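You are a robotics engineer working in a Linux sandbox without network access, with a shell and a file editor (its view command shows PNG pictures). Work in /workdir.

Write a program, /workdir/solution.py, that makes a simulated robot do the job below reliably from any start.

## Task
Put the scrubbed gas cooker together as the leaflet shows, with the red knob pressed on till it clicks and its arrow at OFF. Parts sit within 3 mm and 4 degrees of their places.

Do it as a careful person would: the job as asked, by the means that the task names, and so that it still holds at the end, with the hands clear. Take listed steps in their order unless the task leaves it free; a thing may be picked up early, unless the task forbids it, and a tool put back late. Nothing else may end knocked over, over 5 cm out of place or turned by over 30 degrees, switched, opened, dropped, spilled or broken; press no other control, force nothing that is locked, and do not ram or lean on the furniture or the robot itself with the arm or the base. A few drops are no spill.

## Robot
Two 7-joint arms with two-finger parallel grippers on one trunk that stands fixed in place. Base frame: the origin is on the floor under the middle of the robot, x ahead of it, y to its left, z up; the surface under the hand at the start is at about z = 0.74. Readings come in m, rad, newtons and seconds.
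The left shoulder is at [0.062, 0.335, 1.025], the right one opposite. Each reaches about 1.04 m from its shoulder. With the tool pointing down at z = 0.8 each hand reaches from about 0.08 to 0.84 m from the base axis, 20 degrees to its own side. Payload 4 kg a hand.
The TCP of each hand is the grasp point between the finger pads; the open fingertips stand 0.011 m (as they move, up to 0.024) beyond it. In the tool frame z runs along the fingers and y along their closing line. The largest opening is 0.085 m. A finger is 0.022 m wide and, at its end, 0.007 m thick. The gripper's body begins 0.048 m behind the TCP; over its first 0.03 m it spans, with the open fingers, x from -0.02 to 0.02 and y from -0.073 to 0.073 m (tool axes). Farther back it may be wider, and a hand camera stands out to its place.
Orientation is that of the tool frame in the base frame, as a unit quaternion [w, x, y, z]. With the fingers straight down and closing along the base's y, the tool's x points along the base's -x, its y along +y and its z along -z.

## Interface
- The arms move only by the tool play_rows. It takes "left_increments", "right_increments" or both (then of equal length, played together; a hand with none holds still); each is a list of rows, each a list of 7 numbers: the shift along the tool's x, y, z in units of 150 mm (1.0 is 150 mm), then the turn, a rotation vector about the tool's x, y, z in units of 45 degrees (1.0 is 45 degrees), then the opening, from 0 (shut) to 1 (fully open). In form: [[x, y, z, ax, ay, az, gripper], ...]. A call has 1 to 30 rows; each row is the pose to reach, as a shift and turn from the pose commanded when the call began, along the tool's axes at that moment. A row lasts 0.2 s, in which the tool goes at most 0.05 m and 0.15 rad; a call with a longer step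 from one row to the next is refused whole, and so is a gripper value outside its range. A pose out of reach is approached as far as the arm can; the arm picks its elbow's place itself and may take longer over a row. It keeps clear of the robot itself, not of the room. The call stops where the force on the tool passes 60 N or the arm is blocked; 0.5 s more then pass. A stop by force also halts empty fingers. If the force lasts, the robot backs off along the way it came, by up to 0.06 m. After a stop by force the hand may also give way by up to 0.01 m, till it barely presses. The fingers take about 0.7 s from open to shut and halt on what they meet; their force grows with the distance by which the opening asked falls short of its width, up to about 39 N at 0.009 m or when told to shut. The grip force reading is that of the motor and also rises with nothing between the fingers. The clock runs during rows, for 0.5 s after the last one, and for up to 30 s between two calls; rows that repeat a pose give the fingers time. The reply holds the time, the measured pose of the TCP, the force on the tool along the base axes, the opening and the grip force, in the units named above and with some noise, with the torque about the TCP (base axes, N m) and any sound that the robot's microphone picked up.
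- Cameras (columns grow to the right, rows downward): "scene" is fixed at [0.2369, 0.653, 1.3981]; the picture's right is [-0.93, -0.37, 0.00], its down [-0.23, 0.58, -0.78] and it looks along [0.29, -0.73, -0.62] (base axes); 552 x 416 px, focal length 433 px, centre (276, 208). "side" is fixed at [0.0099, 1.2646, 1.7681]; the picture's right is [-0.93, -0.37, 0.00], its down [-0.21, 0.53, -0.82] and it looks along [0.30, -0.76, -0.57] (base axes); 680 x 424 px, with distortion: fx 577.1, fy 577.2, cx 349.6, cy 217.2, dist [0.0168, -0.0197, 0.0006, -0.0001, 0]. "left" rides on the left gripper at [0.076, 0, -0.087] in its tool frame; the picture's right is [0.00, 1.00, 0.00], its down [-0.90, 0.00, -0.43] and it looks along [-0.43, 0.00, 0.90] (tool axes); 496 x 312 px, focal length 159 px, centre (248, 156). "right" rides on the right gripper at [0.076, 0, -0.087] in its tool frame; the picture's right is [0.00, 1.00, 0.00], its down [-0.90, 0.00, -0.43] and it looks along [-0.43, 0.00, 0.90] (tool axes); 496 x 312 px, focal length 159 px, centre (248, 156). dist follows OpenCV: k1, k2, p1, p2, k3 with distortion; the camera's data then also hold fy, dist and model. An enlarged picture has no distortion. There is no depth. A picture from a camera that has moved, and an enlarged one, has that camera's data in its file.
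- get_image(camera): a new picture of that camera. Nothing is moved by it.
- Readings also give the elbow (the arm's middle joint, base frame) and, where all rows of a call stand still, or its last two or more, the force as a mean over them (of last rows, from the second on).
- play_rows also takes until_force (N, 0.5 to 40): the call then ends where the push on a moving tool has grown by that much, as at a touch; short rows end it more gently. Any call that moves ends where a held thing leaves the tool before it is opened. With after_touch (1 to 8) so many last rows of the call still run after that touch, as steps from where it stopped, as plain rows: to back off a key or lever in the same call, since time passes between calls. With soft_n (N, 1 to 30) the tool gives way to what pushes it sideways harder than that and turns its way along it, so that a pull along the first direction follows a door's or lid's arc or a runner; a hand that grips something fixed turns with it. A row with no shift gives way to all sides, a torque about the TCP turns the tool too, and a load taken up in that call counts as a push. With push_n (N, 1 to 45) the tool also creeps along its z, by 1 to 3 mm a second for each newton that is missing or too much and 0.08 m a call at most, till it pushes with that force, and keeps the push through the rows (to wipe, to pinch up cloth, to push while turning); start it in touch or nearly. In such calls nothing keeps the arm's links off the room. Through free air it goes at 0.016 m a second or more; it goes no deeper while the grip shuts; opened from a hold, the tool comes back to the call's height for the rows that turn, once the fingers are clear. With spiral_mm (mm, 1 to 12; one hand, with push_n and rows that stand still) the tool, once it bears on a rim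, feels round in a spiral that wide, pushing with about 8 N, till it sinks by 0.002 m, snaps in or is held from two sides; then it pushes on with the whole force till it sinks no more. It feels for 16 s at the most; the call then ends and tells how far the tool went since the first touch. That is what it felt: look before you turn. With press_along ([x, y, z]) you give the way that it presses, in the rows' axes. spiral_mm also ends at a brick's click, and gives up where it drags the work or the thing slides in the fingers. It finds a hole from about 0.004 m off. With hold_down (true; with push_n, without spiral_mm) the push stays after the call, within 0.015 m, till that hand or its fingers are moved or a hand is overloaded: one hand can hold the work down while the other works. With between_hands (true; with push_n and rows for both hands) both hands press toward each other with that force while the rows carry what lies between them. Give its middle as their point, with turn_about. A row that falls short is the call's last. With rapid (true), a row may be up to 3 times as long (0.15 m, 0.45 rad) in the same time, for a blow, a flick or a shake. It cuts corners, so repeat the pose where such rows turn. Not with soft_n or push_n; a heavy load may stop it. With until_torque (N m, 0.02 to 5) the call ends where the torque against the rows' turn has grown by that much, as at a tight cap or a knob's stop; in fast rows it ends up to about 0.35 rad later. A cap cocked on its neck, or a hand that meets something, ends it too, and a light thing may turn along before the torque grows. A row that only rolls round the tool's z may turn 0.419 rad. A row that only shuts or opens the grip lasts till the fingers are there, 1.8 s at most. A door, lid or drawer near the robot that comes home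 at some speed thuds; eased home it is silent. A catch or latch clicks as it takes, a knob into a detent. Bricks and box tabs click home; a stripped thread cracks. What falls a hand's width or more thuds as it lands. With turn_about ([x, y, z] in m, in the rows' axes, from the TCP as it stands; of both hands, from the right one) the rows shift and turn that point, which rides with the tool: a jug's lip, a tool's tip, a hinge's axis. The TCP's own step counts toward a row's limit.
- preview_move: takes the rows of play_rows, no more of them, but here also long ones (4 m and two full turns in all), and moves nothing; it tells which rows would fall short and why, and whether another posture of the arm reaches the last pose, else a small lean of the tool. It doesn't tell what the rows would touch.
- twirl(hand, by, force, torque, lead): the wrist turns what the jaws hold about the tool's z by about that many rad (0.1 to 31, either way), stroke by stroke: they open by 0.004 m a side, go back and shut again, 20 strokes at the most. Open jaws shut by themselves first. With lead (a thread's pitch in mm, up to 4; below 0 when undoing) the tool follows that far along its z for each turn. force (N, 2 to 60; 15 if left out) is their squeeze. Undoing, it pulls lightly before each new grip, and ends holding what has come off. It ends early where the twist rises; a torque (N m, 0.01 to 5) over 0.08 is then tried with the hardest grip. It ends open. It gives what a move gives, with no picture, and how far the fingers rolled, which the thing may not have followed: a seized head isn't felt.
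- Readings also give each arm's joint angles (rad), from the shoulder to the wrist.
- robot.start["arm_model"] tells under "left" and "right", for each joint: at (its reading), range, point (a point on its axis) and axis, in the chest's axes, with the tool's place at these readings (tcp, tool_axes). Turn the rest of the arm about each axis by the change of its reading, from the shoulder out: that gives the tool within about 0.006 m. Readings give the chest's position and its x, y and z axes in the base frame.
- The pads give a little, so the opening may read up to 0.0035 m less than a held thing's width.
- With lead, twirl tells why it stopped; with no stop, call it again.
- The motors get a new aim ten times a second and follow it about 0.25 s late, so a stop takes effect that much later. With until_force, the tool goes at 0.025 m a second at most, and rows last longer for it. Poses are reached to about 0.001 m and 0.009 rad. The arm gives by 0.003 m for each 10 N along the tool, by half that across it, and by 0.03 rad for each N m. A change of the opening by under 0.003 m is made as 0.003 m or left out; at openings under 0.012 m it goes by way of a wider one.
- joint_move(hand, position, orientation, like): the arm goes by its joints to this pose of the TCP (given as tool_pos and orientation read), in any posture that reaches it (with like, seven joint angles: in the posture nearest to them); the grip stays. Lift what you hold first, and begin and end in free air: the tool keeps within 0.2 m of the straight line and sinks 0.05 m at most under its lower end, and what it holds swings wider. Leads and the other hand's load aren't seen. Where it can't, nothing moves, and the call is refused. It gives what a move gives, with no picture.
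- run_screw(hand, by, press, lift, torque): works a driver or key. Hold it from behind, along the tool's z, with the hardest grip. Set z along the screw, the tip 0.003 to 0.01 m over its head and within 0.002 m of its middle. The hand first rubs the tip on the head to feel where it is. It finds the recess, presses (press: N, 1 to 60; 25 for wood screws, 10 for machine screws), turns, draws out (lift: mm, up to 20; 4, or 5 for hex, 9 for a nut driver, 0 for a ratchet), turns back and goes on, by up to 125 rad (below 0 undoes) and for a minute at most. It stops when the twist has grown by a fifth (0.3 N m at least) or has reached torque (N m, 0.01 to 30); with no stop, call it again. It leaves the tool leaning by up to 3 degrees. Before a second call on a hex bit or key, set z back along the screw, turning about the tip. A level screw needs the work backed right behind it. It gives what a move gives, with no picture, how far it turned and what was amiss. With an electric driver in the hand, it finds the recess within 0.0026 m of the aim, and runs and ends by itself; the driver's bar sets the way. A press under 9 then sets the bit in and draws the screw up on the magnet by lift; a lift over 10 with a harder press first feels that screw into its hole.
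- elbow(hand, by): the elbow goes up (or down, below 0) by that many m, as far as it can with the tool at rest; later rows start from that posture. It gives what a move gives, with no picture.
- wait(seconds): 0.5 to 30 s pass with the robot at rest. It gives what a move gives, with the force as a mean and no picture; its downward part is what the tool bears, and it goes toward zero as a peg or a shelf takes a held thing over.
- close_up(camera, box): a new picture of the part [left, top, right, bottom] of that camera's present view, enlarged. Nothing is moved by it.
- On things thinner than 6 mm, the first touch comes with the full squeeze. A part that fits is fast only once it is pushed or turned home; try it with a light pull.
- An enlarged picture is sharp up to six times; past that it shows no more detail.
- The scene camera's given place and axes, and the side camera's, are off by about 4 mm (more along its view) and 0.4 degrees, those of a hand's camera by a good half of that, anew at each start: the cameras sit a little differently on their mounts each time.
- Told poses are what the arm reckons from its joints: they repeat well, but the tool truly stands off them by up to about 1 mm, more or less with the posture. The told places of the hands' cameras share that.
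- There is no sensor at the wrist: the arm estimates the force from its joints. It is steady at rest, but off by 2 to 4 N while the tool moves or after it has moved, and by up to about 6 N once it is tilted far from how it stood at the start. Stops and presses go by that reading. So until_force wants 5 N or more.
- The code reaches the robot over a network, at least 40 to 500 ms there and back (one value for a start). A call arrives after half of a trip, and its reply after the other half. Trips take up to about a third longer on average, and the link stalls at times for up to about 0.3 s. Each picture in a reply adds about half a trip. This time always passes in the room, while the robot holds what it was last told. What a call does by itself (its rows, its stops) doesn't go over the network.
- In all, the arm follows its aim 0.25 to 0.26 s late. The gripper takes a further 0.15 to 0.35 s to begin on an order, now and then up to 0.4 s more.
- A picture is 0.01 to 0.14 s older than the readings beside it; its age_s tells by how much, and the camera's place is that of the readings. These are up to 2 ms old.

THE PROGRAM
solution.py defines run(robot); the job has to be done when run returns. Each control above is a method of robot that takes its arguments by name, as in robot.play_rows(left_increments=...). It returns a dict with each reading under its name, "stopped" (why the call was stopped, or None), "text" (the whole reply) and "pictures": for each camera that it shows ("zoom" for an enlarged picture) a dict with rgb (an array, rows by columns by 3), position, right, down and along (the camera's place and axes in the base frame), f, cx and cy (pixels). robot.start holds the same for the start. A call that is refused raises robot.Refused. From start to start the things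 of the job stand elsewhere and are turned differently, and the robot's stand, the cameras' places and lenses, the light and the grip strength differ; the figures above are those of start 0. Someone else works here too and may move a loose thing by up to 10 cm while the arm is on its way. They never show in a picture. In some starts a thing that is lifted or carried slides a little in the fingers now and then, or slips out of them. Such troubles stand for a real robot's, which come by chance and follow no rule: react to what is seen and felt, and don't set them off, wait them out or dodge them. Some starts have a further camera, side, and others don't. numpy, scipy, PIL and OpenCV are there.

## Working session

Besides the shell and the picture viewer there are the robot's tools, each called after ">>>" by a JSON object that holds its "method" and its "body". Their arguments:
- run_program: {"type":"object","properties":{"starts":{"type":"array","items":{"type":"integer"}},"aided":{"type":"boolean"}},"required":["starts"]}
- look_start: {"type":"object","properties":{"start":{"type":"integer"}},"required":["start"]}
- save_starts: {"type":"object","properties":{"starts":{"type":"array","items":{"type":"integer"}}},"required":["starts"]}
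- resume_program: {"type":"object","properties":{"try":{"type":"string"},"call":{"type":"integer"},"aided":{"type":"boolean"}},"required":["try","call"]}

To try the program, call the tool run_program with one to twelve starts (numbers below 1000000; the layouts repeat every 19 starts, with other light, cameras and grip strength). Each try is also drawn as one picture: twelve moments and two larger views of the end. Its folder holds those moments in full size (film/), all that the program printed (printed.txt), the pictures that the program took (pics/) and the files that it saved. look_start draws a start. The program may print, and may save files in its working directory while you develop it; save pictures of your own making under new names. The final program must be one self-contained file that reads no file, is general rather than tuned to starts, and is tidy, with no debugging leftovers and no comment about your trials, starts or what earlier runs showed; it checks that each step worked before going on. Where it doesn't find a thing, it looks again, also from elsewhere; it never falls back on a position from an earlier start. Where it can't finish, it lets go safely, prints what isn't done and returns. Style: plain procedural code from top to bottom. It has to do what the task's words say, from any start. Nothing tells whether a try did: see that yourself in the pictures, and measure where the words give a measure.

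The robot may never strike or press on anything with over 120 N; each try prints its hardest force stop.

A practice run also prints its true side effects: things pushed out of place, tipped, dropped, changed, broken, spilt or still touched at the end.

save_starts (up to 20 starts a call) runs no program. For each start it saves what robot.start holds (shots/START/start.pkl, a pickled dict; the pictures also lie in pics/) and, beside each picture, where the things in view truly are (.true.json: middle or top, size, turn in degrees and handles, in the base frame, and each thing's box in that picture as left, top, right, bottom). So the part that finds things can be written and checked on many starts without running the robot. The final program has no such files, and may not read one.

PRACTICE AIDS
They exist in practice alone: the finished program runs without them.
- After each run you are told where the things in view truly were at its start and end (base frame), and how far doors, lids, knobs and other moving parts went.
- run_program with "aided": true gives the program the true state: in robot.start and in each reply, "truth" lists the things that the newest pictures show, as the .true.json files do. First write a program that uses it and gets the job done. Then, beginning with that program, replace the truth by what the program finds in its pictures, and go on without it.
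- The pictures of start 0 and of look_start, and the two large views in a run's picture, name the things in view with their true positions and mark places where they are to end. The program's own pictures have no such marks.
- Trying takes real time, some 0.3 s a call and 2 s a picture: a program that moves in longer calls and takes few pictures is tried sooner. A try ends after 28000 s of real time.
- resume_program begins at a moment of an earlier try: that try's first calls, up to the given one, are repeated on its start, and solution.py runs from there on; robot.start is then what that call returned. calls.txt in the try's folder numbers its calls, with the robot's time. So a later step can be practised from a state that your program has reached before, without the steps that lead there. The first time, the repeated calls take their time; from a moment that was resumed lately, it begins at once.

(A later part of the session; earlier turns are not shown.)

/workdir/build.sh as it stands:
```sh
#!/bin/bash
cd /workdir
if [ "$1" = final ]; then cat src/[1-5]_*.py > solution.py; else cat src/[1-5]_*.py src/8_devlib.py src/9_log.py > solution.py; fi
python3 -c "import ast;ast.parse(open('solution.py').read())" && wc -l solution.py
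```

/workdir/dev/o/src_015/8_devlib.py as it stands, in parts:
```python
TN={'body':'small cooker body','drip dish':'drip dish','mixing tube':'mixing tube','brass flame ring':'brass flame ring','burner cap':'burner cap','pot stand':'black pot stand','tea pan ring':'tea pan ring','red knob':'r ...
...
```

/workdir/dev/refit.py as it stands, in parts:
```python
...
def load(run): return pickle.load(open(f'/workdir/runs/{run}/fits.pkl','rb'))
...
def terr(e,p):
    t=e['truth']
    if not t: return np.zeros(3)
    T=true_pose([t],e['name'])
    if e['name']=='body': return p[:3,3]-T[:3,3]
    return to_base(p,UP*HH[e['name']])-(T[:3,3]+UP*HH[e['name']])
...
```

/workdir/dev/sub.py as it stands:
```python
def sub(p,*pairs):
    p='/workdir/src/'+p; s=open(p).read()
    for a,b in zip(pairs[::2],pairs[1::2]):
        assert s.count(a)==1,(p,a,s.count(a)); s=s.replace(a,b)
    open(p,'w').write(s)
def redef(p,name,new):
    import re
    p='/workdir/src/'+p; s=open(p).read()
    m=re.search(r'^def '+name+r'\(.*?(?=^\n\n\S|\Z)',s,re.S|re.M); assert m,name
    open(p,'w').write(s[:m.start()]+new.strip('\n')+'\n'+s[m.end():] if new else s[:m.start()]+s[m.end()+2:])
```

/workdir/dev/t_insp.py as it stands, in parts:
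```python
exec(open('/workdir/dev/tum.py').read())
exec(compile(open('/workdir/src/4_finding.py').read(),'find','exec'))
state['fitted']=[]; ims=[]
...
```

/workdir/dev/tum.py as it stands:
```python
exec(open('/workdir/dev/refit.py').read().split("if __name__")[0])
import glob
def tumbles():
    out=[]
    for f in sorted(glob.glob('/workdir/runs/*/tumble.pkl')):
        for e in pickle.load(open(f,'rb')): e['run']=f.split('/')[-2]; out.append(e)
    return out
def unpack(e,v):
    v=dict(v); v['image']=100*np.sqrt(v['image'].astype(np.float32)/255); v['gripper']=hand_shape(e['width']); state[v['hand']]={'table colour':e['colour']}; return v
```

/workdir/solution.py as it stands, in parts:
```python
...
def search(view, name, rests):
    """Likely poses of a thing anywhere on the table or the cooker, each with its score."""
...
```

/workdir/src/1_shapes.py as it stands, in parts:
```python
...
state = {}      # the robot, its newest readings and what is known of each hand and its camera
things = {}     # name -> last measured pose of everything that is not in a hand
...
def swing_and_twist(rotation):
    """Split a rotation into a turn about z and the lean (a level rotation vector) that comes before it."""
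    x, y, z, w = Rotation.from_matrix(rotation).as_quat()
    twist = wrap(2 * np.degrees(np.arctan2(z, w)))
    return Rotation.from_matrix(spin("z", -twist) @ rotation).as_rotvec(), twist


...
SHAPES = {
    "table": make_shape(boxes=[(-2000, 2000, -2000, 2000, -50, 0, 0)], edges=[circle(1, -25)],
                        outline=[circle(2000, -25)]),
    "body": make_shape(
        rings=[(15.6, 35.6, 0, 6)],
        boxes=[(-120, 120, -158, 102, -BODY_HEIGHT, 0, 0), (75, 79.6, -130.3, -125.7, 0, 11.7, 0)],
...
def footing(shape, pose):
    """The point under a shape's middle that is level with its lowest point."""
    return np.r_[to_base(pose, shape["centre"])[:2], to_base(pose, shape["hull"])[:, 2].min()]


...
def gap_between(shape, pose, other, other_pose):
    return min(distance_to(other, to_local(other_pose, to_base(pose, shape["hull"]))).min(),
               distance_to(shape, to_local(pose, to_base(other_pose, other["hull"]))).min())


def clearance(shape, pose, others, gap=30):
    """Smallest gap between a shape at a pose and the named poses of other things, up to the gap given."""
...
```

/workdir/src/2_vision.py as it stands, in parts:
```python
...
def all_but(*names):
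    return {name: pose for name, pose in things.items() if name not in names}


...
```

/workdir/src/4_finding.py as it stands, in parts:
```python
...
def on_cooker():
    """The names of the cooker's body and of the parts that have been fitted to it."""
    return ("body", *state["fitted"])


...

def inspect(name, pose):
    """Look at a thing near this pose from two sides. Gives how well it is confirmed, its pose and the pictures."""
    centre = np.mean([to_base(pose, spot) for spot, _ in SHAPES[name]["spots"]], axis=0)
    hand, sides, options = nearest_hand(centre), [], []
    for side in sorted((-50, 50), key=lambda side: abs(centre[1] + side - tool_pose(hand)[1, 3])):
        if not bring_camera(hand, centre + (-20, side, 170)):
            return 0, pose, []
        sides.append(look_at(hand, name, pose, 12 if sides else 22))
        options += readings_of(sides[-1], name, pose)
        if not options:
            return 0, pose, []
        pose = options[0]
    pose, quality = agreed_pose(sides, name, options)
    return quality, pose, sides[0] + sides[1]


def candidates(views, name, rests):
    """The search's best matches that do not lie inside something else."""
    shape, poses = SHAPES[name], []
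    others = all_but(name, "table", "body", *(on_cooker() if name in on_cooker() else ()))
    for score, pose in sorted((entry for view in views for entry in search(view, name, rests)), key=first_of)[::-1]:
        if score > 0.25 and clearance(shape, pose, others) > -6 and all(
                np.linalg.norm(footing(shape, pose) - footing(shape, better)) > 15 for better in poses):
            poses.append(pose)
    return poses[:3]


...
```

>>> {"method": "run_program", "body": {"starts": [44,45,46,47,48,74], "aided": true}}

```text
start 44: the program ran to its end; ended at 791 s after 407 calls; force stops 0; side effects: stove cap was dropped, not set down; stove tube was dropped, not set down; picture: runs/024_start44/film.png
truly, at the start (base frame, m): small cooker body middle [0.645, -0.057, 0.782], turned -95.0 degrees; drip dish middle [0.72, -0.325, 0.751], turned -90.0 degrees; mixing tube middle [0.665, -0.46, 0.772], turned -90.0 degrees; brass flame ring middle [0.384, -0.382, 0.749], turned 124.0 degrees; burner cap middle [0.591, -0.305, 0.752], turned -90.0 degrees; black pot stand middle [0.673, 0.207, 0.778], turned -101.0 degrees; tea pan ring middle [0.603, 0.359, 0.749], turned -101.0 degrees; red flame knob middle [0.547, 0.24, 0.757], turned -31.0 degrees; left cooker tray middle [0.654, 0.259, 0.745], turned -101.0 degrees; right cooker tray middle [0.685, -0.375, 0.745], turned -90.0 degrees
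truly, at the end (base frame, m): small cooker body middle [0.645, -0.057, 0.782], turned -95.0 degrees; drip dish middle [0.662, -0.06, 0.819], turned -36.0 degrees; mixing tube middle [0.663, -0.059, 0.81], turned -150.0 degrees; brass flame ring middle [0.663, -0.059, 0.842], turned -122.0 degrees; burner cap middle [0.663, -0.059, 0.852], turned 120.0 degrees; black pot stand middle [0.663, -0.059, 0.846], turned -95.0 degrees; tea pan ring middle [0.663, -0.059, 0.875], turned -95.0 degrees; red flame knob middle [0.528, -0.125, 0.825], turned -95.0 degrees; right cooker tray middle [0.685, -0.375, 0.745], turned -90.0 degrees; left cooker tray middle [0.654, 0.259, 0.745], turned -101.0 degrees
mixing tube: hook drop
burner cap: hook drop
tea pan ring: hook drop
red knob: hook drop
The cooker is assembled.

start 45: the program ran to its end; ended at 848 s after 254 calls; force stops 0; side effects: stove tube on the floor; picture: runs/024_start45/film.png
truly, at the start (base frame, m): small cooker body middle [0.707, -0.037, 0.782], turned -93.0 degrees; drip dish middle [0.77, -0.275, 0.751], turned -90.0 degrees; mixing tube middle [0.715, -0.41, 0.772], turned -90.0 degrees; brass flame ring middle [0.532, -0.339, 0.749], turned 136.0 degrees; burner cap middle [0.641, -0.255, 0.752], turned -90.0 degrees; black pot stand middle [0.721, 0.295, 0.778], turned -81.0 degrees; tea pan ring middle [0.603, 0.414, 0.749], turned -81.0 degrees; red flame knob middle [0.592, 0.282, 0.757], turned -11.0 degrees
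truly, at the end (base frame, m): small cooker body middle [0.707, -0.037, 0.782], turned -93.0 degrees; drip dish middle [0.723, -0.039, 0.819], turned -58.0 degrees; mixing tube middle [-0.035, 1.435, 0.023], turned 20.0 degrees; brass flame ring middle [0.532, -0.339, 0.749], turned 136.0 degrees; burner cap middle [0.641, -0.255, 0.752], turned -90.0 degrees; black pot stand middle [0.721, 0.295, 0.778], turned -81.0 degrees; tea pan ring middle [0.603, 0.414, 0.749], turned -81.0 degrees; red flame knob middle [0.592, 0.282, 0.757], turned -11.0 degrees; left cooker tray middle [0.686, 0.338, 0.745], turned -81.0 degrees; right cooker tray middle [0.735, -0.325, 0.745], turned -90.0 degrees
mixing tube: the mixing tube slipped in the fingers
mixing tube: the fingers did not close properly on the mixing tube
mixing tube: the mixing tube is no longer where it was
mixing tube: the mixing tube is no longer where it was
mixing tube: the mixing tube is no longer where it was
mixing tube: the mixing tube is no longer where it was
mixing tube: the mixing tube is no longer where it was
mixing tube: the mixing tube is no longer where it was
mixing tube: the mixing tube is no longer where it was
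mixing tube: the mixing tube is no longer where it was
giving up on the mixing tube
Not in place: mixing tube, brass flame ring, burner cap, pot stand, tea pan ring, red knob

start 46: the program ran to its end; ended at 853 s after 259 calls; force stops 0; side effects: none; picture: runs/024_start46/film.png
truly, at the start (base frame, m): small cooker body middle [0.687, -0.017, 0.782], turned -92.0 degrees; drip dish middle [0.77, -0.275, 0.751], turned -90.0 degrees; mixing tube middle [0.715, -0.41, 0.772], turned -90.0 degrees; brass flame ring middle [0.527, -0.346, 0.749], turned 43.0 degrees; burner cap middle [0.641, -0.255, 0.752], turned -90.0 degrees; black pot stand middle [0.735, 0.259, 0.778], turned -75.0 degrees; tea pan ring middle [0.606, 0.365, 0.749], turned -75.0 degrees; red flame knob middle [0.607, 0.233, 0.757], turned -5.0 degrees; left cooker tray middle [0.696, 0.298, 0.745], turned -75.0 degrees; right cooker tray middle [0.735, -0.325, 0.745], turned -90.0 degrees
truly, at the end (base frame, m): small cooker body middle [0.687, -0.017, 0.782], turned -92.0 degrees; drip dish middle [0.703, -0.018, 0.819], turned -91.0 degrees; mixing tube middle [0.425, -0.045, 0.763], turned 162.0 degrees; brass flame ring middle [0.527, -0.346, 0.749], turned 43.0 degrees; burner cap middle [0.641, -0.255, 0.752], turned -90.0 degrees; black pot stand middle [0.735, 0.259, 0.778], turned -75.0 degrees; tea pan ring middle [0.606, 0.365, 0.749], turned -75.0 degrees; red flame knob middle [0.607, 0.233, 0.757], turned -5.0 degrees; left cooker tray middle [0.696, 0.298, 0.745], turned -75.0 degrees; right cooker tray middle [0.735, -0.325, 0.745], turned -90.0 degrees
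mixing tube: hook drop
mixing tube: the mixing tube is no longer where it was
mixing tube: the mixing tube is no longer where it was
mixing tube: the mixing tube is no longer where it was
mixing tube: the mixing tube is no longer where it was
mixing tube: the fingers did not close properly on the mixing tube
mixing tube: the mixing tube is no longer where it was
mixing tube: the mixing tube is no longer where it was
mixing tube: the mixing tube is no longer where it was
mixing tube: the mixing tube is no longer where it was
giving up on the mixing tube
Not in place: mixing tube, brass flame ring, burner cap, pot stand, tea pan ring, red knob

start 47: the program ran to its end; ended at 1354 s after 524 calls; force stops 0; side effects: none; picture: runs/024_start47/film.png
truly, at the start (base frame, m): small cooker body middle [0.654, -0.036, 0.782], turned -89.0 degrees; drip dish middle [0.702, -0.27, 0.751], turned -90.0 degrees; mixing tube middle [0.647, -0.405, 0.772], turned -90.0 degrees; brass flame ring middle [0.575, -0.348, 0.753], turned -90.0 degrees; burner cap middle [0.573, -0.25, 0.752], turned -90.0 degrees; black pot stand middle [0.687, 0.274, 0.778], turned -88.0 degrees; tea pan ring middle [0.583, 0.406, 0.749], turned -88.0 degrees; red flame knob middle [0.557, 0.277, 0.757], turned -18.0 degrees; right cooker tray middle [0.667, -0.32, 0.745], turned -90.0 degrees; left cooker tray middle [0.657, 0.321, 0.745], turned -88.0 degrees
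truly, at the end (base frame, m): small cooker body middle [0.654, -0.036, 0.782], turned -89.0 degrees; drip dish middle [0.672, -0.035, 0.819], turned -107.0 degrees; mixing tube middle [0.672, -0.036, 0.81], turned 39.0 degrees; brass flame ring middle [0.671, -0.035, 0.842], turned -48.0 degrees; burner cap middle [0.672, -0.035, 0.852], turned 142.0 degrees; black pot stand middle [0.67, -0.035, 0.846], turned -89.0 degrees; tea pan ring middle [0.671, -0.035, 0.875], turned -89.0 degrees; red flame knob middle [0.544, -0.115, 0.825], turned -89.0 degrees; left cooker tray middle [0.657, 0.321, 0.745], turned -88.0 degrees; right cooker tray middle [0.667, -0.32, 0.745], turned -90.0 degrees
mixing tube: hook drop
mixing tube: the mixing tube does not sit in the fingers as it should
burner cap: hook drop
tea pan ring: the tea pan ring slipped in the fingers
red knob: hook drop
red knob: the red knob does not sit in the fingers as it should
The cooker is assembled.

start 48: the program ran to its end; ended at 1191 s after 525 calls; force stops 0; side effects: stove tube was dropped, not set down; stove cap was dropped, not set down; picture: runs/024_start48/film.png
truly, at the start (base frame, m): small cooker body middle [0.607, -0.034, 0.782], turned -87.0 degrees; drip dish middle [0.662, -0.287, 0.751], turned -91.0 degrees; mixing tube middle [0.606, -0.422, 0.772], turned -91.0 degrees; brass flame ring middle [0.44, -0.289, 0.749], turned -4.0 degrees; burner cap middle [0.533, -0.266, 0.752], turned -91.0 degrees; black pot stand middle [0.636, 0.222, 0.778], turned -88.0 degrees; tea pan ring middle [0.534, 0.355, 0.749], turned -88.0 degrees; red flame knob middle [0.506, 0.226, 0.757], turned -18.0 degrees; left cooker tray middle [0.607, 0.269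, 0.745], turned -88.0 degrees; right cooker tray middle [0.626, -0.337, 0.745], turned -91.0 degrees; small gas cooker leaflet middle [0.875, -0.02, 0.873], turned -90.0 degrees
truly, at the end (base frame, m): small cooker body middle [0.607, -0.034, 0.782], turned -87.0 degrees; drip dish middle [0.624, -0.033, 0.819], turned -129.0 degrees; mixing tube middle [0.625, -0.033, 0.81], turned -24.0 degrees; brass flame ring middle [0.626, -0.033, 0.842], turned 60.0 degrees; burner cap middle [0.626, -0.033, 0.852], turned 65.0 degrees; black pot stand middle [0.624, -0.032, 0.846], turned -87.0 degrees; tea pan ring middle [0.624, -0.033, 0.875], turned -87.0 degrees; red flame knob middle [0.5, -0.117, 0.825], turned -87.0 degrees; right cooker tray middle [0.626, -0.337, 0.745], turned -91.0 degrees; left cooker tray middle [0.607, 0.269, 0.745], turned -88.0 degrees
mixing tube: hook drop
brass flame ring: the brass flame ring is no longer where it was
burner cap: hook drop
tea pan ring: hook drop
red knob: hook drop
The cooker is assembled.

start 74: the program ran to its end; ended at 1060 s after 508 calls; force stops 0; side effects: none; picture: runs/024_start74/film.png
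truly, at the start (base frame, m): small cooker body middle [0.708, -0.086, 0.782], turned 87.0 degrees; drip dish middle [0.82, -0.325, 0.751], turned -90.0 degrees; mixing tube middle [0.765, -0.46, 0.772], turned -90.0 degrees; brass flame ring middle [0.6, -0.41, 0.749], turned -58.0 degrees; burner cap middle [0.691, -0.305, 0.752], turned -90.0 degrees; black pot stand middle [0.804, 0.205, 0.778], turned -88.0 degrees; tea pan ring middle [0.702, 0.338, 0.749], turned -88.0 degrees; red flame knob middle [0.674, 0.209, 0.757], turned -18.0 degrees; right cooker tray middle [0.785, -0.375, 0.745], turned -90.0 degrees
truly, at the end (base frame, m): small cooker body middle [0.709, -0.086, 0.782], turned 87.0 degrees; drip dish middle [0.693, -0.086, 0.819], turned -125.0 degrees; mixing tube middle [0.692, -0.085, 0.81], turned -172.0 degrees; brass flame ring middle [0.693, -0.085, 0.842], turned 14.0 degrees; burner cap middle [0.693, -0.084, 0.852], turned -74.0 degrees; black pot stand middle [0.692, -0.085, 0.846], turned -92.0 degrees; tea pan ring middle [0.691, -0.085, 0.875], turned -153.0 degrees; red flame knob middle [0.824, -0.015, 0.825], turned 88.0 degrees
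drip dish: the drip dish slipped in the fingers
mixing tube: hook drop
burner cap: hook drop
burner cap: the burner cap slipped in the fingers
burner cap: the burner cap slipped in the fingers
tea pan ring: hook drop
red knob: the red knob slipped in the fingers
The cooker is assembled.
```

```bash
cd /workdir; for s in 45 46; do echo == $s; sed -n '/count_as_fitted \[.drip/,$p' runs/024_start$s/log.txt | grep -vE "settle|body|locate|agreed [01]|is_seated|clear_hands" | sed 's/moved \[0. 0. 0.\] 0.0//; s/mixing tube/T/g; s/array//g' | cut -c1-165 | head -27; done
```

```text
== 45
 112.0 #50 count_as_fitted ['drip dish'] [ 0.  -1.7]
 121.8   fit#13 inspect right T q=0.90 [ 714.2 -410.3  773. ]  tilt 0.0 err [-0.8 -0.3  0.5] yaw -0.0 ttilt 0
 121.8   fit#14 inspect right T q=0.83 [ 714.2 -410.3  773. ]  tilt 0.0 err [-0.8 -0.3  0.5] yaw -0.0 ttilt 0
 121.8 #54 plan_grip ['T'] ('right', 'direct', 'twist 1 lean 20 pitch 20', 'clutter 0.00')
 131.7   fit#15 pick_up right T q=0.93 [ 714.1 -410.1  773. ] moved [-0.   0.1 -0. ] 0.0 tilt 0.0 err [-0.9 -0.1  0.4] yaw -0.0 ttilt 0
 136.9   close: off [-0.  -0.3  1.2] [-1.5, 0.1, -0.5] -> [-0.2 -0.2  1.2] [-1.7, -0.3, -0.7]
 138.3   fit#16 measure_load right T q=0.94 [ 714.2 -410.6  790.4] moved [ 0.1 -0.5 -1.8] 0.5 tilt 0.2 err [-0.8 -0.6 -0.1] yaw -0.0 ttilt 0
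 138.3 #61 pick_up ['T'] width 56.0 force 40.1
 138.3    #62 SLID T [-178.3 -237.5  183.9] tilt 55 z [0.721, 0.817] 0.0029
 138.3    DROP [('T', [0.4638, -0.1661, 0.9922], {'name': 'T', 'centre': [0.288, 0.074, 0.769], 'size': [0.056, 0.056, 0.057], 'yaw': -129.0, 'tilt': 55, 'foot_top_z
 138.3    #62 play_rows {} STOP: stopped in row 19 (right hand): the held thing left the tool; the commanded pose is now the measured ['heard: thud'] [[-0.9, -0.9, 3
 143.2    #63 SLID T [ -295.7 -1423.    734.8] tilt 107 z [-0.001, 0.071] 0.0
 143.2    #63 wait {'seconds': 1.5} STOP:  ['heard: thud, thud, thud'] []
 145.3    #64 TRUTH MOVED T [0.026, 1.504, 0.035] -> [-0.035, 1.435, 0.023] yaw -165.0 20.0 tilt 69
 165.6 #78 candidates ['T'] [(([ 528., -334.,  798.]), 180), (([ 635., -122.,  769.]), 90), (([ 619., -121.,  838.]), 90)]
 189.9   fit#19 inspect right T q=0.62 [ 530.9 -338.3  767.5]  tilt 178.8 err [  565.9 -1773.3   745. ] yaw -0.0 ttilt 69
 189.9   fit#20 inspect right T q=0.51 [ 530.9 -338.3  767.5]  tilt 178.8 err [  565.9 -1773.3   745. ] yaw -0.0 ttilt 69
 189.9 #82 plan_grip ['T'] ('right', 'FOOT', 'twist 1 lean 1 pitch 180', 'clutter 0.00')
 214.7   fit#21 pick_up right T q=0.52 [ 533.1 -338.3  767.3] moved [ 2.2  0.1 -0.2] 0.6 tilt 178.8 err [  568.1 -1773.3   744.9] yaw -0.0 ttilt 69
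 222.6   close: off [ 0.4 -0.2 -0.3] [-0.2, -0.7, 1.7] -> [ 0.3 -0.2 -0.3] [-0.2, -0.7, 1.7]
 226.3 !! #91 pick_up the fingers did not close properly on the T
 247.6   fit#24 inspect right T q=0.57 [ 530.5 -338.2  768.1]  tilt 176.3 err [  565.5 -1773.2   745.6] yaw 0.0 ttilt 69
 247.6   fit#25 inspect right T q=0.50 [ 530.5 -338.2  768.1]  tilt 176.3 err [  565.5 -1773.2   745.6] yaw 0.0 ttilt 69
 247.6 #103 plan_grip ['T'] ('right', 'FOOT', 'twist -23 lean 4 pitch 180', 'clutter 0.00')
 272.4   fit#26 pick_up right T q=0.30 [ 530.3 -338.   768.1] moved [-0.3  0.3 -0. ] 0.0 tilt 176.3 err [  565.2 -1772.9   745.6] yaw -0.0 ttilt 69
 272.4 !! #105 pick_up the T is no longer where it was
 300.3   fit#29 inspect right T q=0.51 [ 530.9 -339.   767.7]  tilt 178.4 err [  565.9 -1774.    745.2] yaw 0.0 ttilt 69
== 46
 106.0 #52 count_as_fitted ['drip dish'] [0.6 0.7]
 110.5   fit#13 inspect right T q=0.93 [ 714.1 -409.4  773.1]  tilt 0.0 err [-0.9  0.6  0.6] yaw -0.0 ttilt 0
 110.5   fit#14 inspect right T q=0.89 [ 714.1 -409.4  773.1]  tilt 0.0 err [-0.9  0.6  0.6] yaw -0.0 ttilt 0
 110.5 #56 plan_grip ['T'] ('right', 'direct', 'twist 0 lean 10 pitch 10', 'clutter 0.00')
 119.6   fit#15 pick_up right T q=0.95 [ 713.8 -408.4  773.3] moved [-0.2  1.   0.2] 0.0 tilt 0.0 err [-1.2  1.6  0.7] yaw -0.0 ttilt 0
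 126.8   close: off [-0.2 -0.1 -0.4] [0.9, 1.2, -1.3] -> [-0.2 -0.3 -0.2] [0.6, 1.0, -1.8]
 128.2   fit#16 measure_load right T q=0.92 [ 714.3 -407.7  792.4] moved [0.5 0.7 0.6] 1.1 tilt 1.0 err [-0.7  1.3  0.8] yaw -0.0 ttilt 0
 128.2 #65 pick_up ['T'] width 56.1 force 35.2
 140.7 HOOK drop T tilt 112.0816640875199
 140.7    #69 SLID T [143.1  19.1  40.7] tilt 75 z [0.722, 0.807] 0.0853
 140.7    #69 play_rows {} STOP:  ['heard: thud'] [[0.3, -0.3, -2.4]]
 141.8    #70 SLID T [-1.1 10.  -6.2] tilt 69 z [0.716, 0.81] 0.0853
 145.4    #72 SLID T [144.8  26.1 -29.3] tilt 69 z [0.716, 0.81] 0.0
 147.2    #73 SLID T [-337.5 -149.3  234.4] tilt 69 z [0.716, 0.81] 0.0
 152.4 HOOK landed {'name': 'T', 'centre': [0.425, -0.045, 0.763], 'size': [0.056, 0.056, 0.057], 'yaw': 162.0, 'tilt': 69, 'foot_top_z': [0.716, 0.81]}
 179.1 #90 candidates ['T'] [(([556., -93., 810.]), 0), (([ 523., -340.,  798.]), 180), (([ 667., -122.,  755.]), 69)]
 207.2   fit#19 NOT agreed right T q=0.00 [572.5 -98.8 841. ]  tilt 90.0 err [148.1 -53.8  78. ] yaw -0.0 ttilt 69
 248.5   fit#20 inspect right T q=0.59 [ 525.  -344.1  768.5]  tilt 177.5 err [  99.9 -299.1    6.1] yaw -0.0 ttilt 69
 248.5   fit#21 inspect right T q=0.46 [ 525.  -344.1  768.5]  tilt 177.5 err [  99.9 -299.1    6.1] yaw -0.0 ttilt 69
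 248.5 #98 plan_grip ['T'] ('right', 'FOOT', 'twist 1 lean 2 pitch 180', 'clutter 0.00')
 273.8   fit#22 pick_up right T q=0.41 [ 526.7 -343.9  768.4] moved [ 1.8  0.2 -0.2] 0.5 tilt 177.5 err [ 101.7 -298.9    5.9] yaw 0.0 ttilt 69
 273.8 !! #100 pick_up the T is no longer where it was
 296.3   fit#25 inspect right T q=0.58 [ 525.2 -344.4  767.6]  tilt 178.6 err [ 100.2 -299.4    5.2] yaw -0.0 ttilt 69
 296.3   fit#26 inspect right T q=0.48 [ 525.2 -344.4  767.6]  tilt 178.6 err [ 100.2 -299.4    5.2] yaw -0.0 ttilt 69
 296.3 #112 plan_grip ['T'] ('right', 'FOOT', 'twist 3 lean 1 pitch 180', 'clutter 0.00')
 319.6   fit#27 pick_up right T q=0.42 [ 527.4 -344.5  767.4] moved [ 2.3 -0.  -0.2] 0.5 tilt 178.6 err [ 102.4 -299.5    5. ] yaw -0.0 ttilt 69
 319.6 !! #114 pick_up the T is no longer where it was
```

```bash
cd /workdir && python3 - <<'EOF'
exec(open('/workdir/dev/sub.py').read())
sub('4_finding.py','''def inspect(name, pose):''','''def is_other_part(name, pose):
    """Whether another loose part is known to lie just where this pose would have the thing."""
    shape = SHAPES[name]
    return any(np.linalg.norm(footing(shape, pose) - footing(SHAPES[other], other_pose)) < 10
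               and gap_between(shape, pose, SHAPES[other], other_pose) < -2
               for other, other_pose in all_but(name, "table", *on_cooker()).items())


def inspect(name, pose):''',
'''    return quality, pose, sides[0] + sides[1]''','''    return quality - 0.3 * is_other_part(name, pose), pose, sides[0] + sides[1]''',
'''        if score > 0.25 and clearance(shape, pose, others) > -6 and all(
''','''        if score > 0.25 and clearance(shape, pose, others) > -6 and not is_other_part(name, pose) and all(
''')
EOF
cat > dev/t_twin.py <<'EOF'
exec(open('/workdir/dev/tum.py').read())
exec(compile(open('/workdir/src/4_finding.py').read(),'find','exec'))
n=0
for d in sorted(glob.glob('/workdir/runs/02[2-4]*')):
    F=pickle.load(open(d+'/fits.pkl','rb')); hit=[];miss=[]
    for k,e in enumerate(F):
        if e['who']!='inspect' or not e['truth'] or e['name']=='body' or 'body' not in e['others']: continue
        things.clear(); things.update(e['others']); B=things['body']
        state['fitted']=[o for o in list(TN)[1:] if o in things and things[o][2,3]>775 and np.hypot(*(things[o]-B)[:2,3])<8]
        r=is_other_part(e['name'],e['out']); false=np.linalg.norm(terr(e,e['out']))>15; n+=1
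        if r and not false: print('WRONG',d,k,e['name'])
        if false: (hit if r else miss).append(k)
    if hit or miss: print(d[-11:],'caught',len(hit),'missed',miss)
print(n)
EOF
python3 dev/t_twin.py; for s in 47 48 74; do echo == $s; grep -B3 -E "!!.*(does not sit|no longer)" runs/024_start$s/log.txt | grep -v settle | sed 's/array//g' | cut -c1-175 | head -16; done; grep -hE "hand_over|set_down|HOOK landed" runs/024_start{44,47,48,74}/log.txt | sed "s/'size.*'tilt'/tilt/; s/'foot.*//; s/ \+/ /g" | cut -c8-90 | paste - - 
```

```text
022_start36 caught 8 missed [15, 16, 20, 21, 25, 26, 38, 39, 43, 44, 50, 51]
024_start45 caught 16 missed [19, 20, 24, 25, 29, 30, 38, 39, 49, 50]
024_start46 caught 2 missed [20, 21, 25, 26, 30, 31, 35, 36, 41, 42, 46, 47, 51, 52, 56, 57, 62, 63, 67, 68]
024_start47 caught 2 missed []
024_start48 caught 4 missed []
836
== 47
 508.1   close: off [-0.1  0.4 -0.1] [-1.2, 0.2, 0.6] -> [-0.1  0.2 -0.1] [-1.2, 0.0, 0.5]
 510.4   fit#28 measure_load right mixing tube q=0.23 [404.2 -28.6 776.8] moved [-1.2 -1.1 -5.1] 3.0 tilt 66.9 err [-0.7 -4.1 13.6] yaw -0.0 ttilt 69
 510.4 !! #134 pick_up the mixing tube does not sit in the fingers as it should
--
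1193.7    #448 play_rows {} STOP: stopped in row 6 (right hand): the held thing left the tool; the commanded pose is now the measured  ['heard: thud'] [[0.0, -0.5, -2.4]]
1195.4    #449 SLID red knob [-0.6 -2.2  7.7] tilt 0 z [0.74, 0.766] 0.0
1198.3   fit#107 measure_load right red knob q=0.28 [ 457.7  -19.  1033.2] moved [-6.1 -8.9  6.4] 4.8 tilt 54.3 err [  37.7 -208.   280.2] yaw -149.7 ttilt 0
1198.3 !! #450 hand_over the red knob does not sit in the fingers as it should
== 48
 531.7 #167 plan_grip ['brass flame ring'] ('right', 'direct', 'twist 75 lean 0 pitch 0', 'clutter 0.03')
 531.7    #168 TRUTH MOVED brass flame ring [0.438, -0.297, 0.749] -> [0.354, -0.3, 0.749] yaw -9.0 -3.0 tilt 0
 535.8   fit#37 pick_up right brass flame ring q=0.00 [ 438.8 -297.   750.2] moved [ 0.1  0.1 -0. ] 0.0 tilt 0.0 err [84.8  3.   1.2] yaw 0.0 ttilt 0
 535.8 !! #169 pick_up the brass flame ring is no longer where it was
== 74
HOOK landed {'name': 'mixing tube', 'centre': [0.466, 0.012, 0.768], tilt: 180, 	#113 hand_over ['left'] right
HOOK landed {'name': 'burner cap', 'centre': [0.475, -0.086, 0.748], tilt: 0, 	HOOK landed {'name': 'tea pan ring', 'centre': [0.598, 0.357, 0.749], tilt: 0, 
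HOOK landed {'name': 'red flame knob', 'centre': [0.417, -0.042, 0.753], tilt: 0, 	HOOK landed {'name': 'mixing tube', 'centre': [0.405, -0.027, 0.763], tilt: 69, 
#138 set_down ['right'] 	HOOK landed {'name': 'burner cap', 'centre': [0.468, -0.161, 0.748], tilt: 180, 
#273 hand_over ['right'] left	HOOK landed {'name': 'red flame knob', 'centre': [0.573, 0.118, 0.753], tilt: 135, 
!! #450 hand_over the red knob does not sit in the fingers as it should	#486 set_down ['left'] 
HOOK landed {'name': 'mixing tube', 'centre': [0.616, -0.185, 0.765], tilt: 63, 	HOOK landed {'name': 'burner cap', 'centre': [0.457, -0.198, 0.748], tilt: 0, 
HOOK landed {'name': 'tea pan ring', 'centre': [0.529, 0.351, 0.749], tilt: 0, 	HOOK landed {'name': 'red flame knob', 'centre': [0.419, -0.009, 0.753], tilt: 135,
#486 hand_over ['left'] right	#491 set_down ['right'] 
HOOK landed {'name': 'mixing tube', 'centre': [0.487, 0.024, 0.768], tilt: 180, 	#124 hand_over ['right'] left
HOOK landed {'name': 'burner cap', 'centre': [0.468, -0.165, 0.748], tilt: 180, 	!! #228 hand_over the burner cap slipped in the fingers
HOOK landed {'name': 'tea pan ring', 'centre': [0.703, 0.341, 0.749], tilt: 0, 	
```

```bash
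cd /workdir && cat > dev/t_twin2.py <<'EOF'
exec(open('/workdir/dev/tum.py').read())
for run,ks in (('024_start45',(19,24,29,38)),('024_start46',(20,25,30,41))):
    F=load(run)
    for k in ks:
        e=F[k]; o=e['others']['brass flame ring']; sh=SHAPES[e['name']]; b=SHAPES['brass flame ring']
        print(run,k,footing(sh,e['out'])-footing(b,o),gap_between(sh,e['out'],b,o))
EOF
python3 dev/t_twin2.py; grep agreed runs/024_start4[56]/log.txt | awk '{print $NF}' | tr '\n' ' '
```

```text
024_start45 19 [-0.1  0.4 -2.9] -1.8694453294314854
024_start45 24 [-0.5  0.5 -3.2] -1.9122500433729073
024_start45 29 [-0.2 -0.3 -2.9] -1.794745640011147
024_start45 38 [-0.9  0.  -3.4] -1.9944780477168926
024_start46 20 [ 0.9  0.7 -2.4] -1.2016120097950242
024_start46 25 [ 1.1  0.4 -2.9] -1.8729889947792167
024_start46 30 [ 1.1  0.3 -2.2] -1.1068697659773648
024_start46 41 [ 1.2 -0.3 -1.7] -0.726503822080339
0.89 0.87 0.88 0.84 0.93 0.71 0.92 0.65 0.83 0.63 0.67 0.95 0.63 0.64 69 0.00 69 0.00 0.69 0.92 0.65 0.70 0.94 0.70 0.93 0.69 0.94 0.69 0.93 0.70 0.91 0.94 0.90 0.89 0.73 69 0.00 0.69 0.97 0.70 0.80 0.69 0.97 0.70 0.93 69 0.00 0.71 0.96 0.69 0.94 0.72 0.96 0.59 0.52 69 0.00 69 0.00 0.66 0.94 0.67 
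```

```bash
cd /workdir && python3 - <<'EOF'
exec(open('/workdir/dev/sub.py').read())
redef('4_finding.py','is_other_part','''
def is_other_part(name, pose):
    """Whether another loose part is known to stand just where this pose would have the thing."""
    return any(np.linalg.norm(footing(SHAPES[name], pose) - footing(SHAPES[other], other_pose)) < 10
               for other, other_pose in all_but(name, "table", *on_cooker()).items())
''')
sub('4_finding.py',''' > -6 and not is_other_part(name, pose) and all(''',''' > -6 and all(''')
EOF
python3 dev/t_twin.py; grep -E "SLID|DROP|!!" runs/02[0-3]*/log.txt | grep -E "DROP \[\(" | sed -E "s/.*runs\/([0-9]+_start[0-9]+).*DROP \[\('([a-z ]+)', (\[[^]]*\]).*'centre': (\[[^]]*\]).*'tilt': ([0-9]+).*/\1 \2 \3 -> \4 tilt \5/"
```

```text
022_start36 caught 8 missed [15, 16, 20, 21, 25, 26, 38, 39, 43, 44, 50, 51]
024_start45 caught 26 missed []
024_start46 caught 22 missed []
024_start47 caught 2 missed []
024_start48 caught 4 missed []
836
020_start14 drip dish [0.6625, -0.3319, 0.8422] -> [0.721, -0.275, 0.751] tilt 0
020_start9 burner cap [0.5715, -0.2495, 0.9099] -> [0.56, -0.311, 0.758] tilt 159
020_start9 tea pan ring [0.5998, 0.2161, 0.9277] -> [0.595, 0.262, 0.756] tilt 9
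021_start22 pot stand [0.7073, 0.273, 0.8259] -> [0.747, 0.327, 0.778] tilt 0
021_start25 brass flame ring [0.4403, -0.3102, 0.8802] -> [0.44, -0.268, 0.749] tilt 0
021_start25 pot stand [0.62, 0.1742, 0.8246] -> [0.677, 0.209, 0.778] tilt 0
021_start25 pot stand [0.6248, 0.1763, 0.9435] -> [0.64, 0.193, 0.782] tilt 3
021_start25 pot stand [0.5903, 0.1584, 0.9217] -> [0.611, 0.177, 0.788] tilt 7
021_start26 burner cap [0.6707, -0.0917, 0.9008] -> [0.672, -0.133, 0.82] tilt 0
021_start26 pot stand [0.6848, 0.2485, 0.8286] -> [0.725, 0.302, 0.778] tilt 0
021_start26 tea pan ring [0.5759, 0.4244, 0.8983] -> [0.6, 0.415, 0.749] tilt 0
022_start31 burner cap [0.5887, -0.205, 0.7911] -> [0.586, -0.216, 0.752] tilt 0
022_start37 burner cap [0.5904, -0.2539, 0.8799] -> [0.577, -0.305, 0.755] tilt 170
022_start40 brass flame ring [0.3937, -0.2152, 0.7818] -> [0.393, -0.214, 0.749] tilt 0
022_start40 tea pan ring [0.5735, 0.5204, 0.8327] -> [0.59, 0.511, 0.749] tilt 0
```

```bash
cd /workdir && ./build.sh final && awk 'length>120{print FILENAME": "FNR": "length}' solution.py; python3 -m pyflakes solution.py 2>&1 | head; python3 - <<'EOF'
import ast,re
s=open('/workdir/solution.py').read(); t=ast.parse(s)
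names=[n.name for n in t.body if isinstance(n,ast.FunctionDef)]+[x.id for n in t.body if isinstance(n,ast.Assign) for tg in n.targets for x in ast.walk(tg) if isinstance(x,ast.Name)]
print('unused',[n for n in names if len(re.findall(r'\b'+n+r'\b',s))<2])
for f in t.body:
    if isinstance(f,ast.FunctionDef):
        st={x.id for x in ast.walk(f) if isinstance(x,ast.Name) and isinstance(x.ctx,ast.Store)}|{a.arg for a in f.args.args}
        ld={x.id for x in ast.walk(f) if isinstance(x,ast.Name) and isinstance(x.ctx,ast.Load)}
        u=st-ld-{'_'}
        if u: print(f.name,u)
print([l for l in s.splitlines() if re.search(r'truth|open\(|pickle|start \d|debug|trial',l)])
EOF
sed -n '/^def bring_camera/,/^def on_cooker/p' solution.py
```

```text
1431 solution.py
python3.13: No module named pyflakes
unused ['run']
swing_and_twist {'y', 'x'}
[]
def bring_camera(hand, eye):
    """Put the open hand's camera at this point, or as little above it as is safe, looking down. Tells if it can."""
    use(hand)
    set_opening(hand, FULL_OPENING)
    options = []
    for rise in range(0, 121, 20):
        for heading in range(-60, 61, 20):
            for pitch in range(-5, 46, 10):
                rotation = aim(heading, pitch)
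                tool = frame(rotation, eye + rise * UP - rotation @ state[hand]["mount"][:3, 3])
                options.append((strain(hand, tool) + ((pitch - 20) / 15) ** 2 + (heading / 60) ** 2 + rise / 15, tool))
    for cost, tool in sorted(options, key=first_of):
        if cost < np.inf and hand_clearance(hand, tool) > 25:
            travel(hand, tool)
            return True
    return False


def calibrate(hand):
    """Correct the camera's mount by where the open fingertips show in its picture."""
    view = look(hand, to_base(tool_pose(hand), (0, 0, 5)), 38)
    tips, quality = measure([view], fingertip_shape(width_of(hand)), view["tool"], (3, 3, 3, 0.2, 0.2, 0.2), {},
                            view["tool"][:3, :3], tries=150)
    if quality > 0.9:
        state[hand].update(mount=np.linalg.inv(tips) @ view["camera"], calibrated=True)


def overview(place):
    """A whole picture from high above a place on the table."""
    hand = hands_for(place)[0]
    bring_camera(hand, np.array([place[0], place[1], things["table"][2, 3] + LOOKOUT_HEIGHT]))
    if not state[hand]["calibrated"]:
        calibrate(hand)
    view = look(hand)
    table = level_grid(150, 10) + (520, 300 * SIDE[hand], things["table"][2, 3])
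    table = table[in_picture(view, table) & ~hidden_by(view["gripper"], view["tool"], table, view["camera"][:3, 3], 5)]
    state[hand].setdefault("table colour", np.median(sample(view["image"], project(view, table)), axis=0))
    return view


def on_cooker():
```

```bash
cd /workdir && sed -i 's/    x, y, z, w = Rotation.from_matrix(rotation).as_quat()/    z, w = Rotation.from_matrix(rotation).as_quat()[2:]/' src/1_shapes.py && ./build.sh final && ls runs/023_start43 | grep -v "^f[0-9]"; ls runs/023_start43/film | head -20; tail -3 runs/023_start43/calls.txt | cut -c1-200; df -h /workdir | tail -1
```

```text
1431 solution.py
calls.txt
film
film.png
fits.pkl
log.txt
pics
printed.txt
solution.py
00_0s.png
01_19s.png
02_68s.png
03_91s.png
04_116s.png
05_138s.png
06_173s.png
07_204s.png
08_241s.png
09_300s.png
10_360s.png
11_413s.png
260 409.9 s wait
261 410.7 s play_rows
262 412.9 s play_rows
/dev/vda        252G  6.8G   75G   9% /
```

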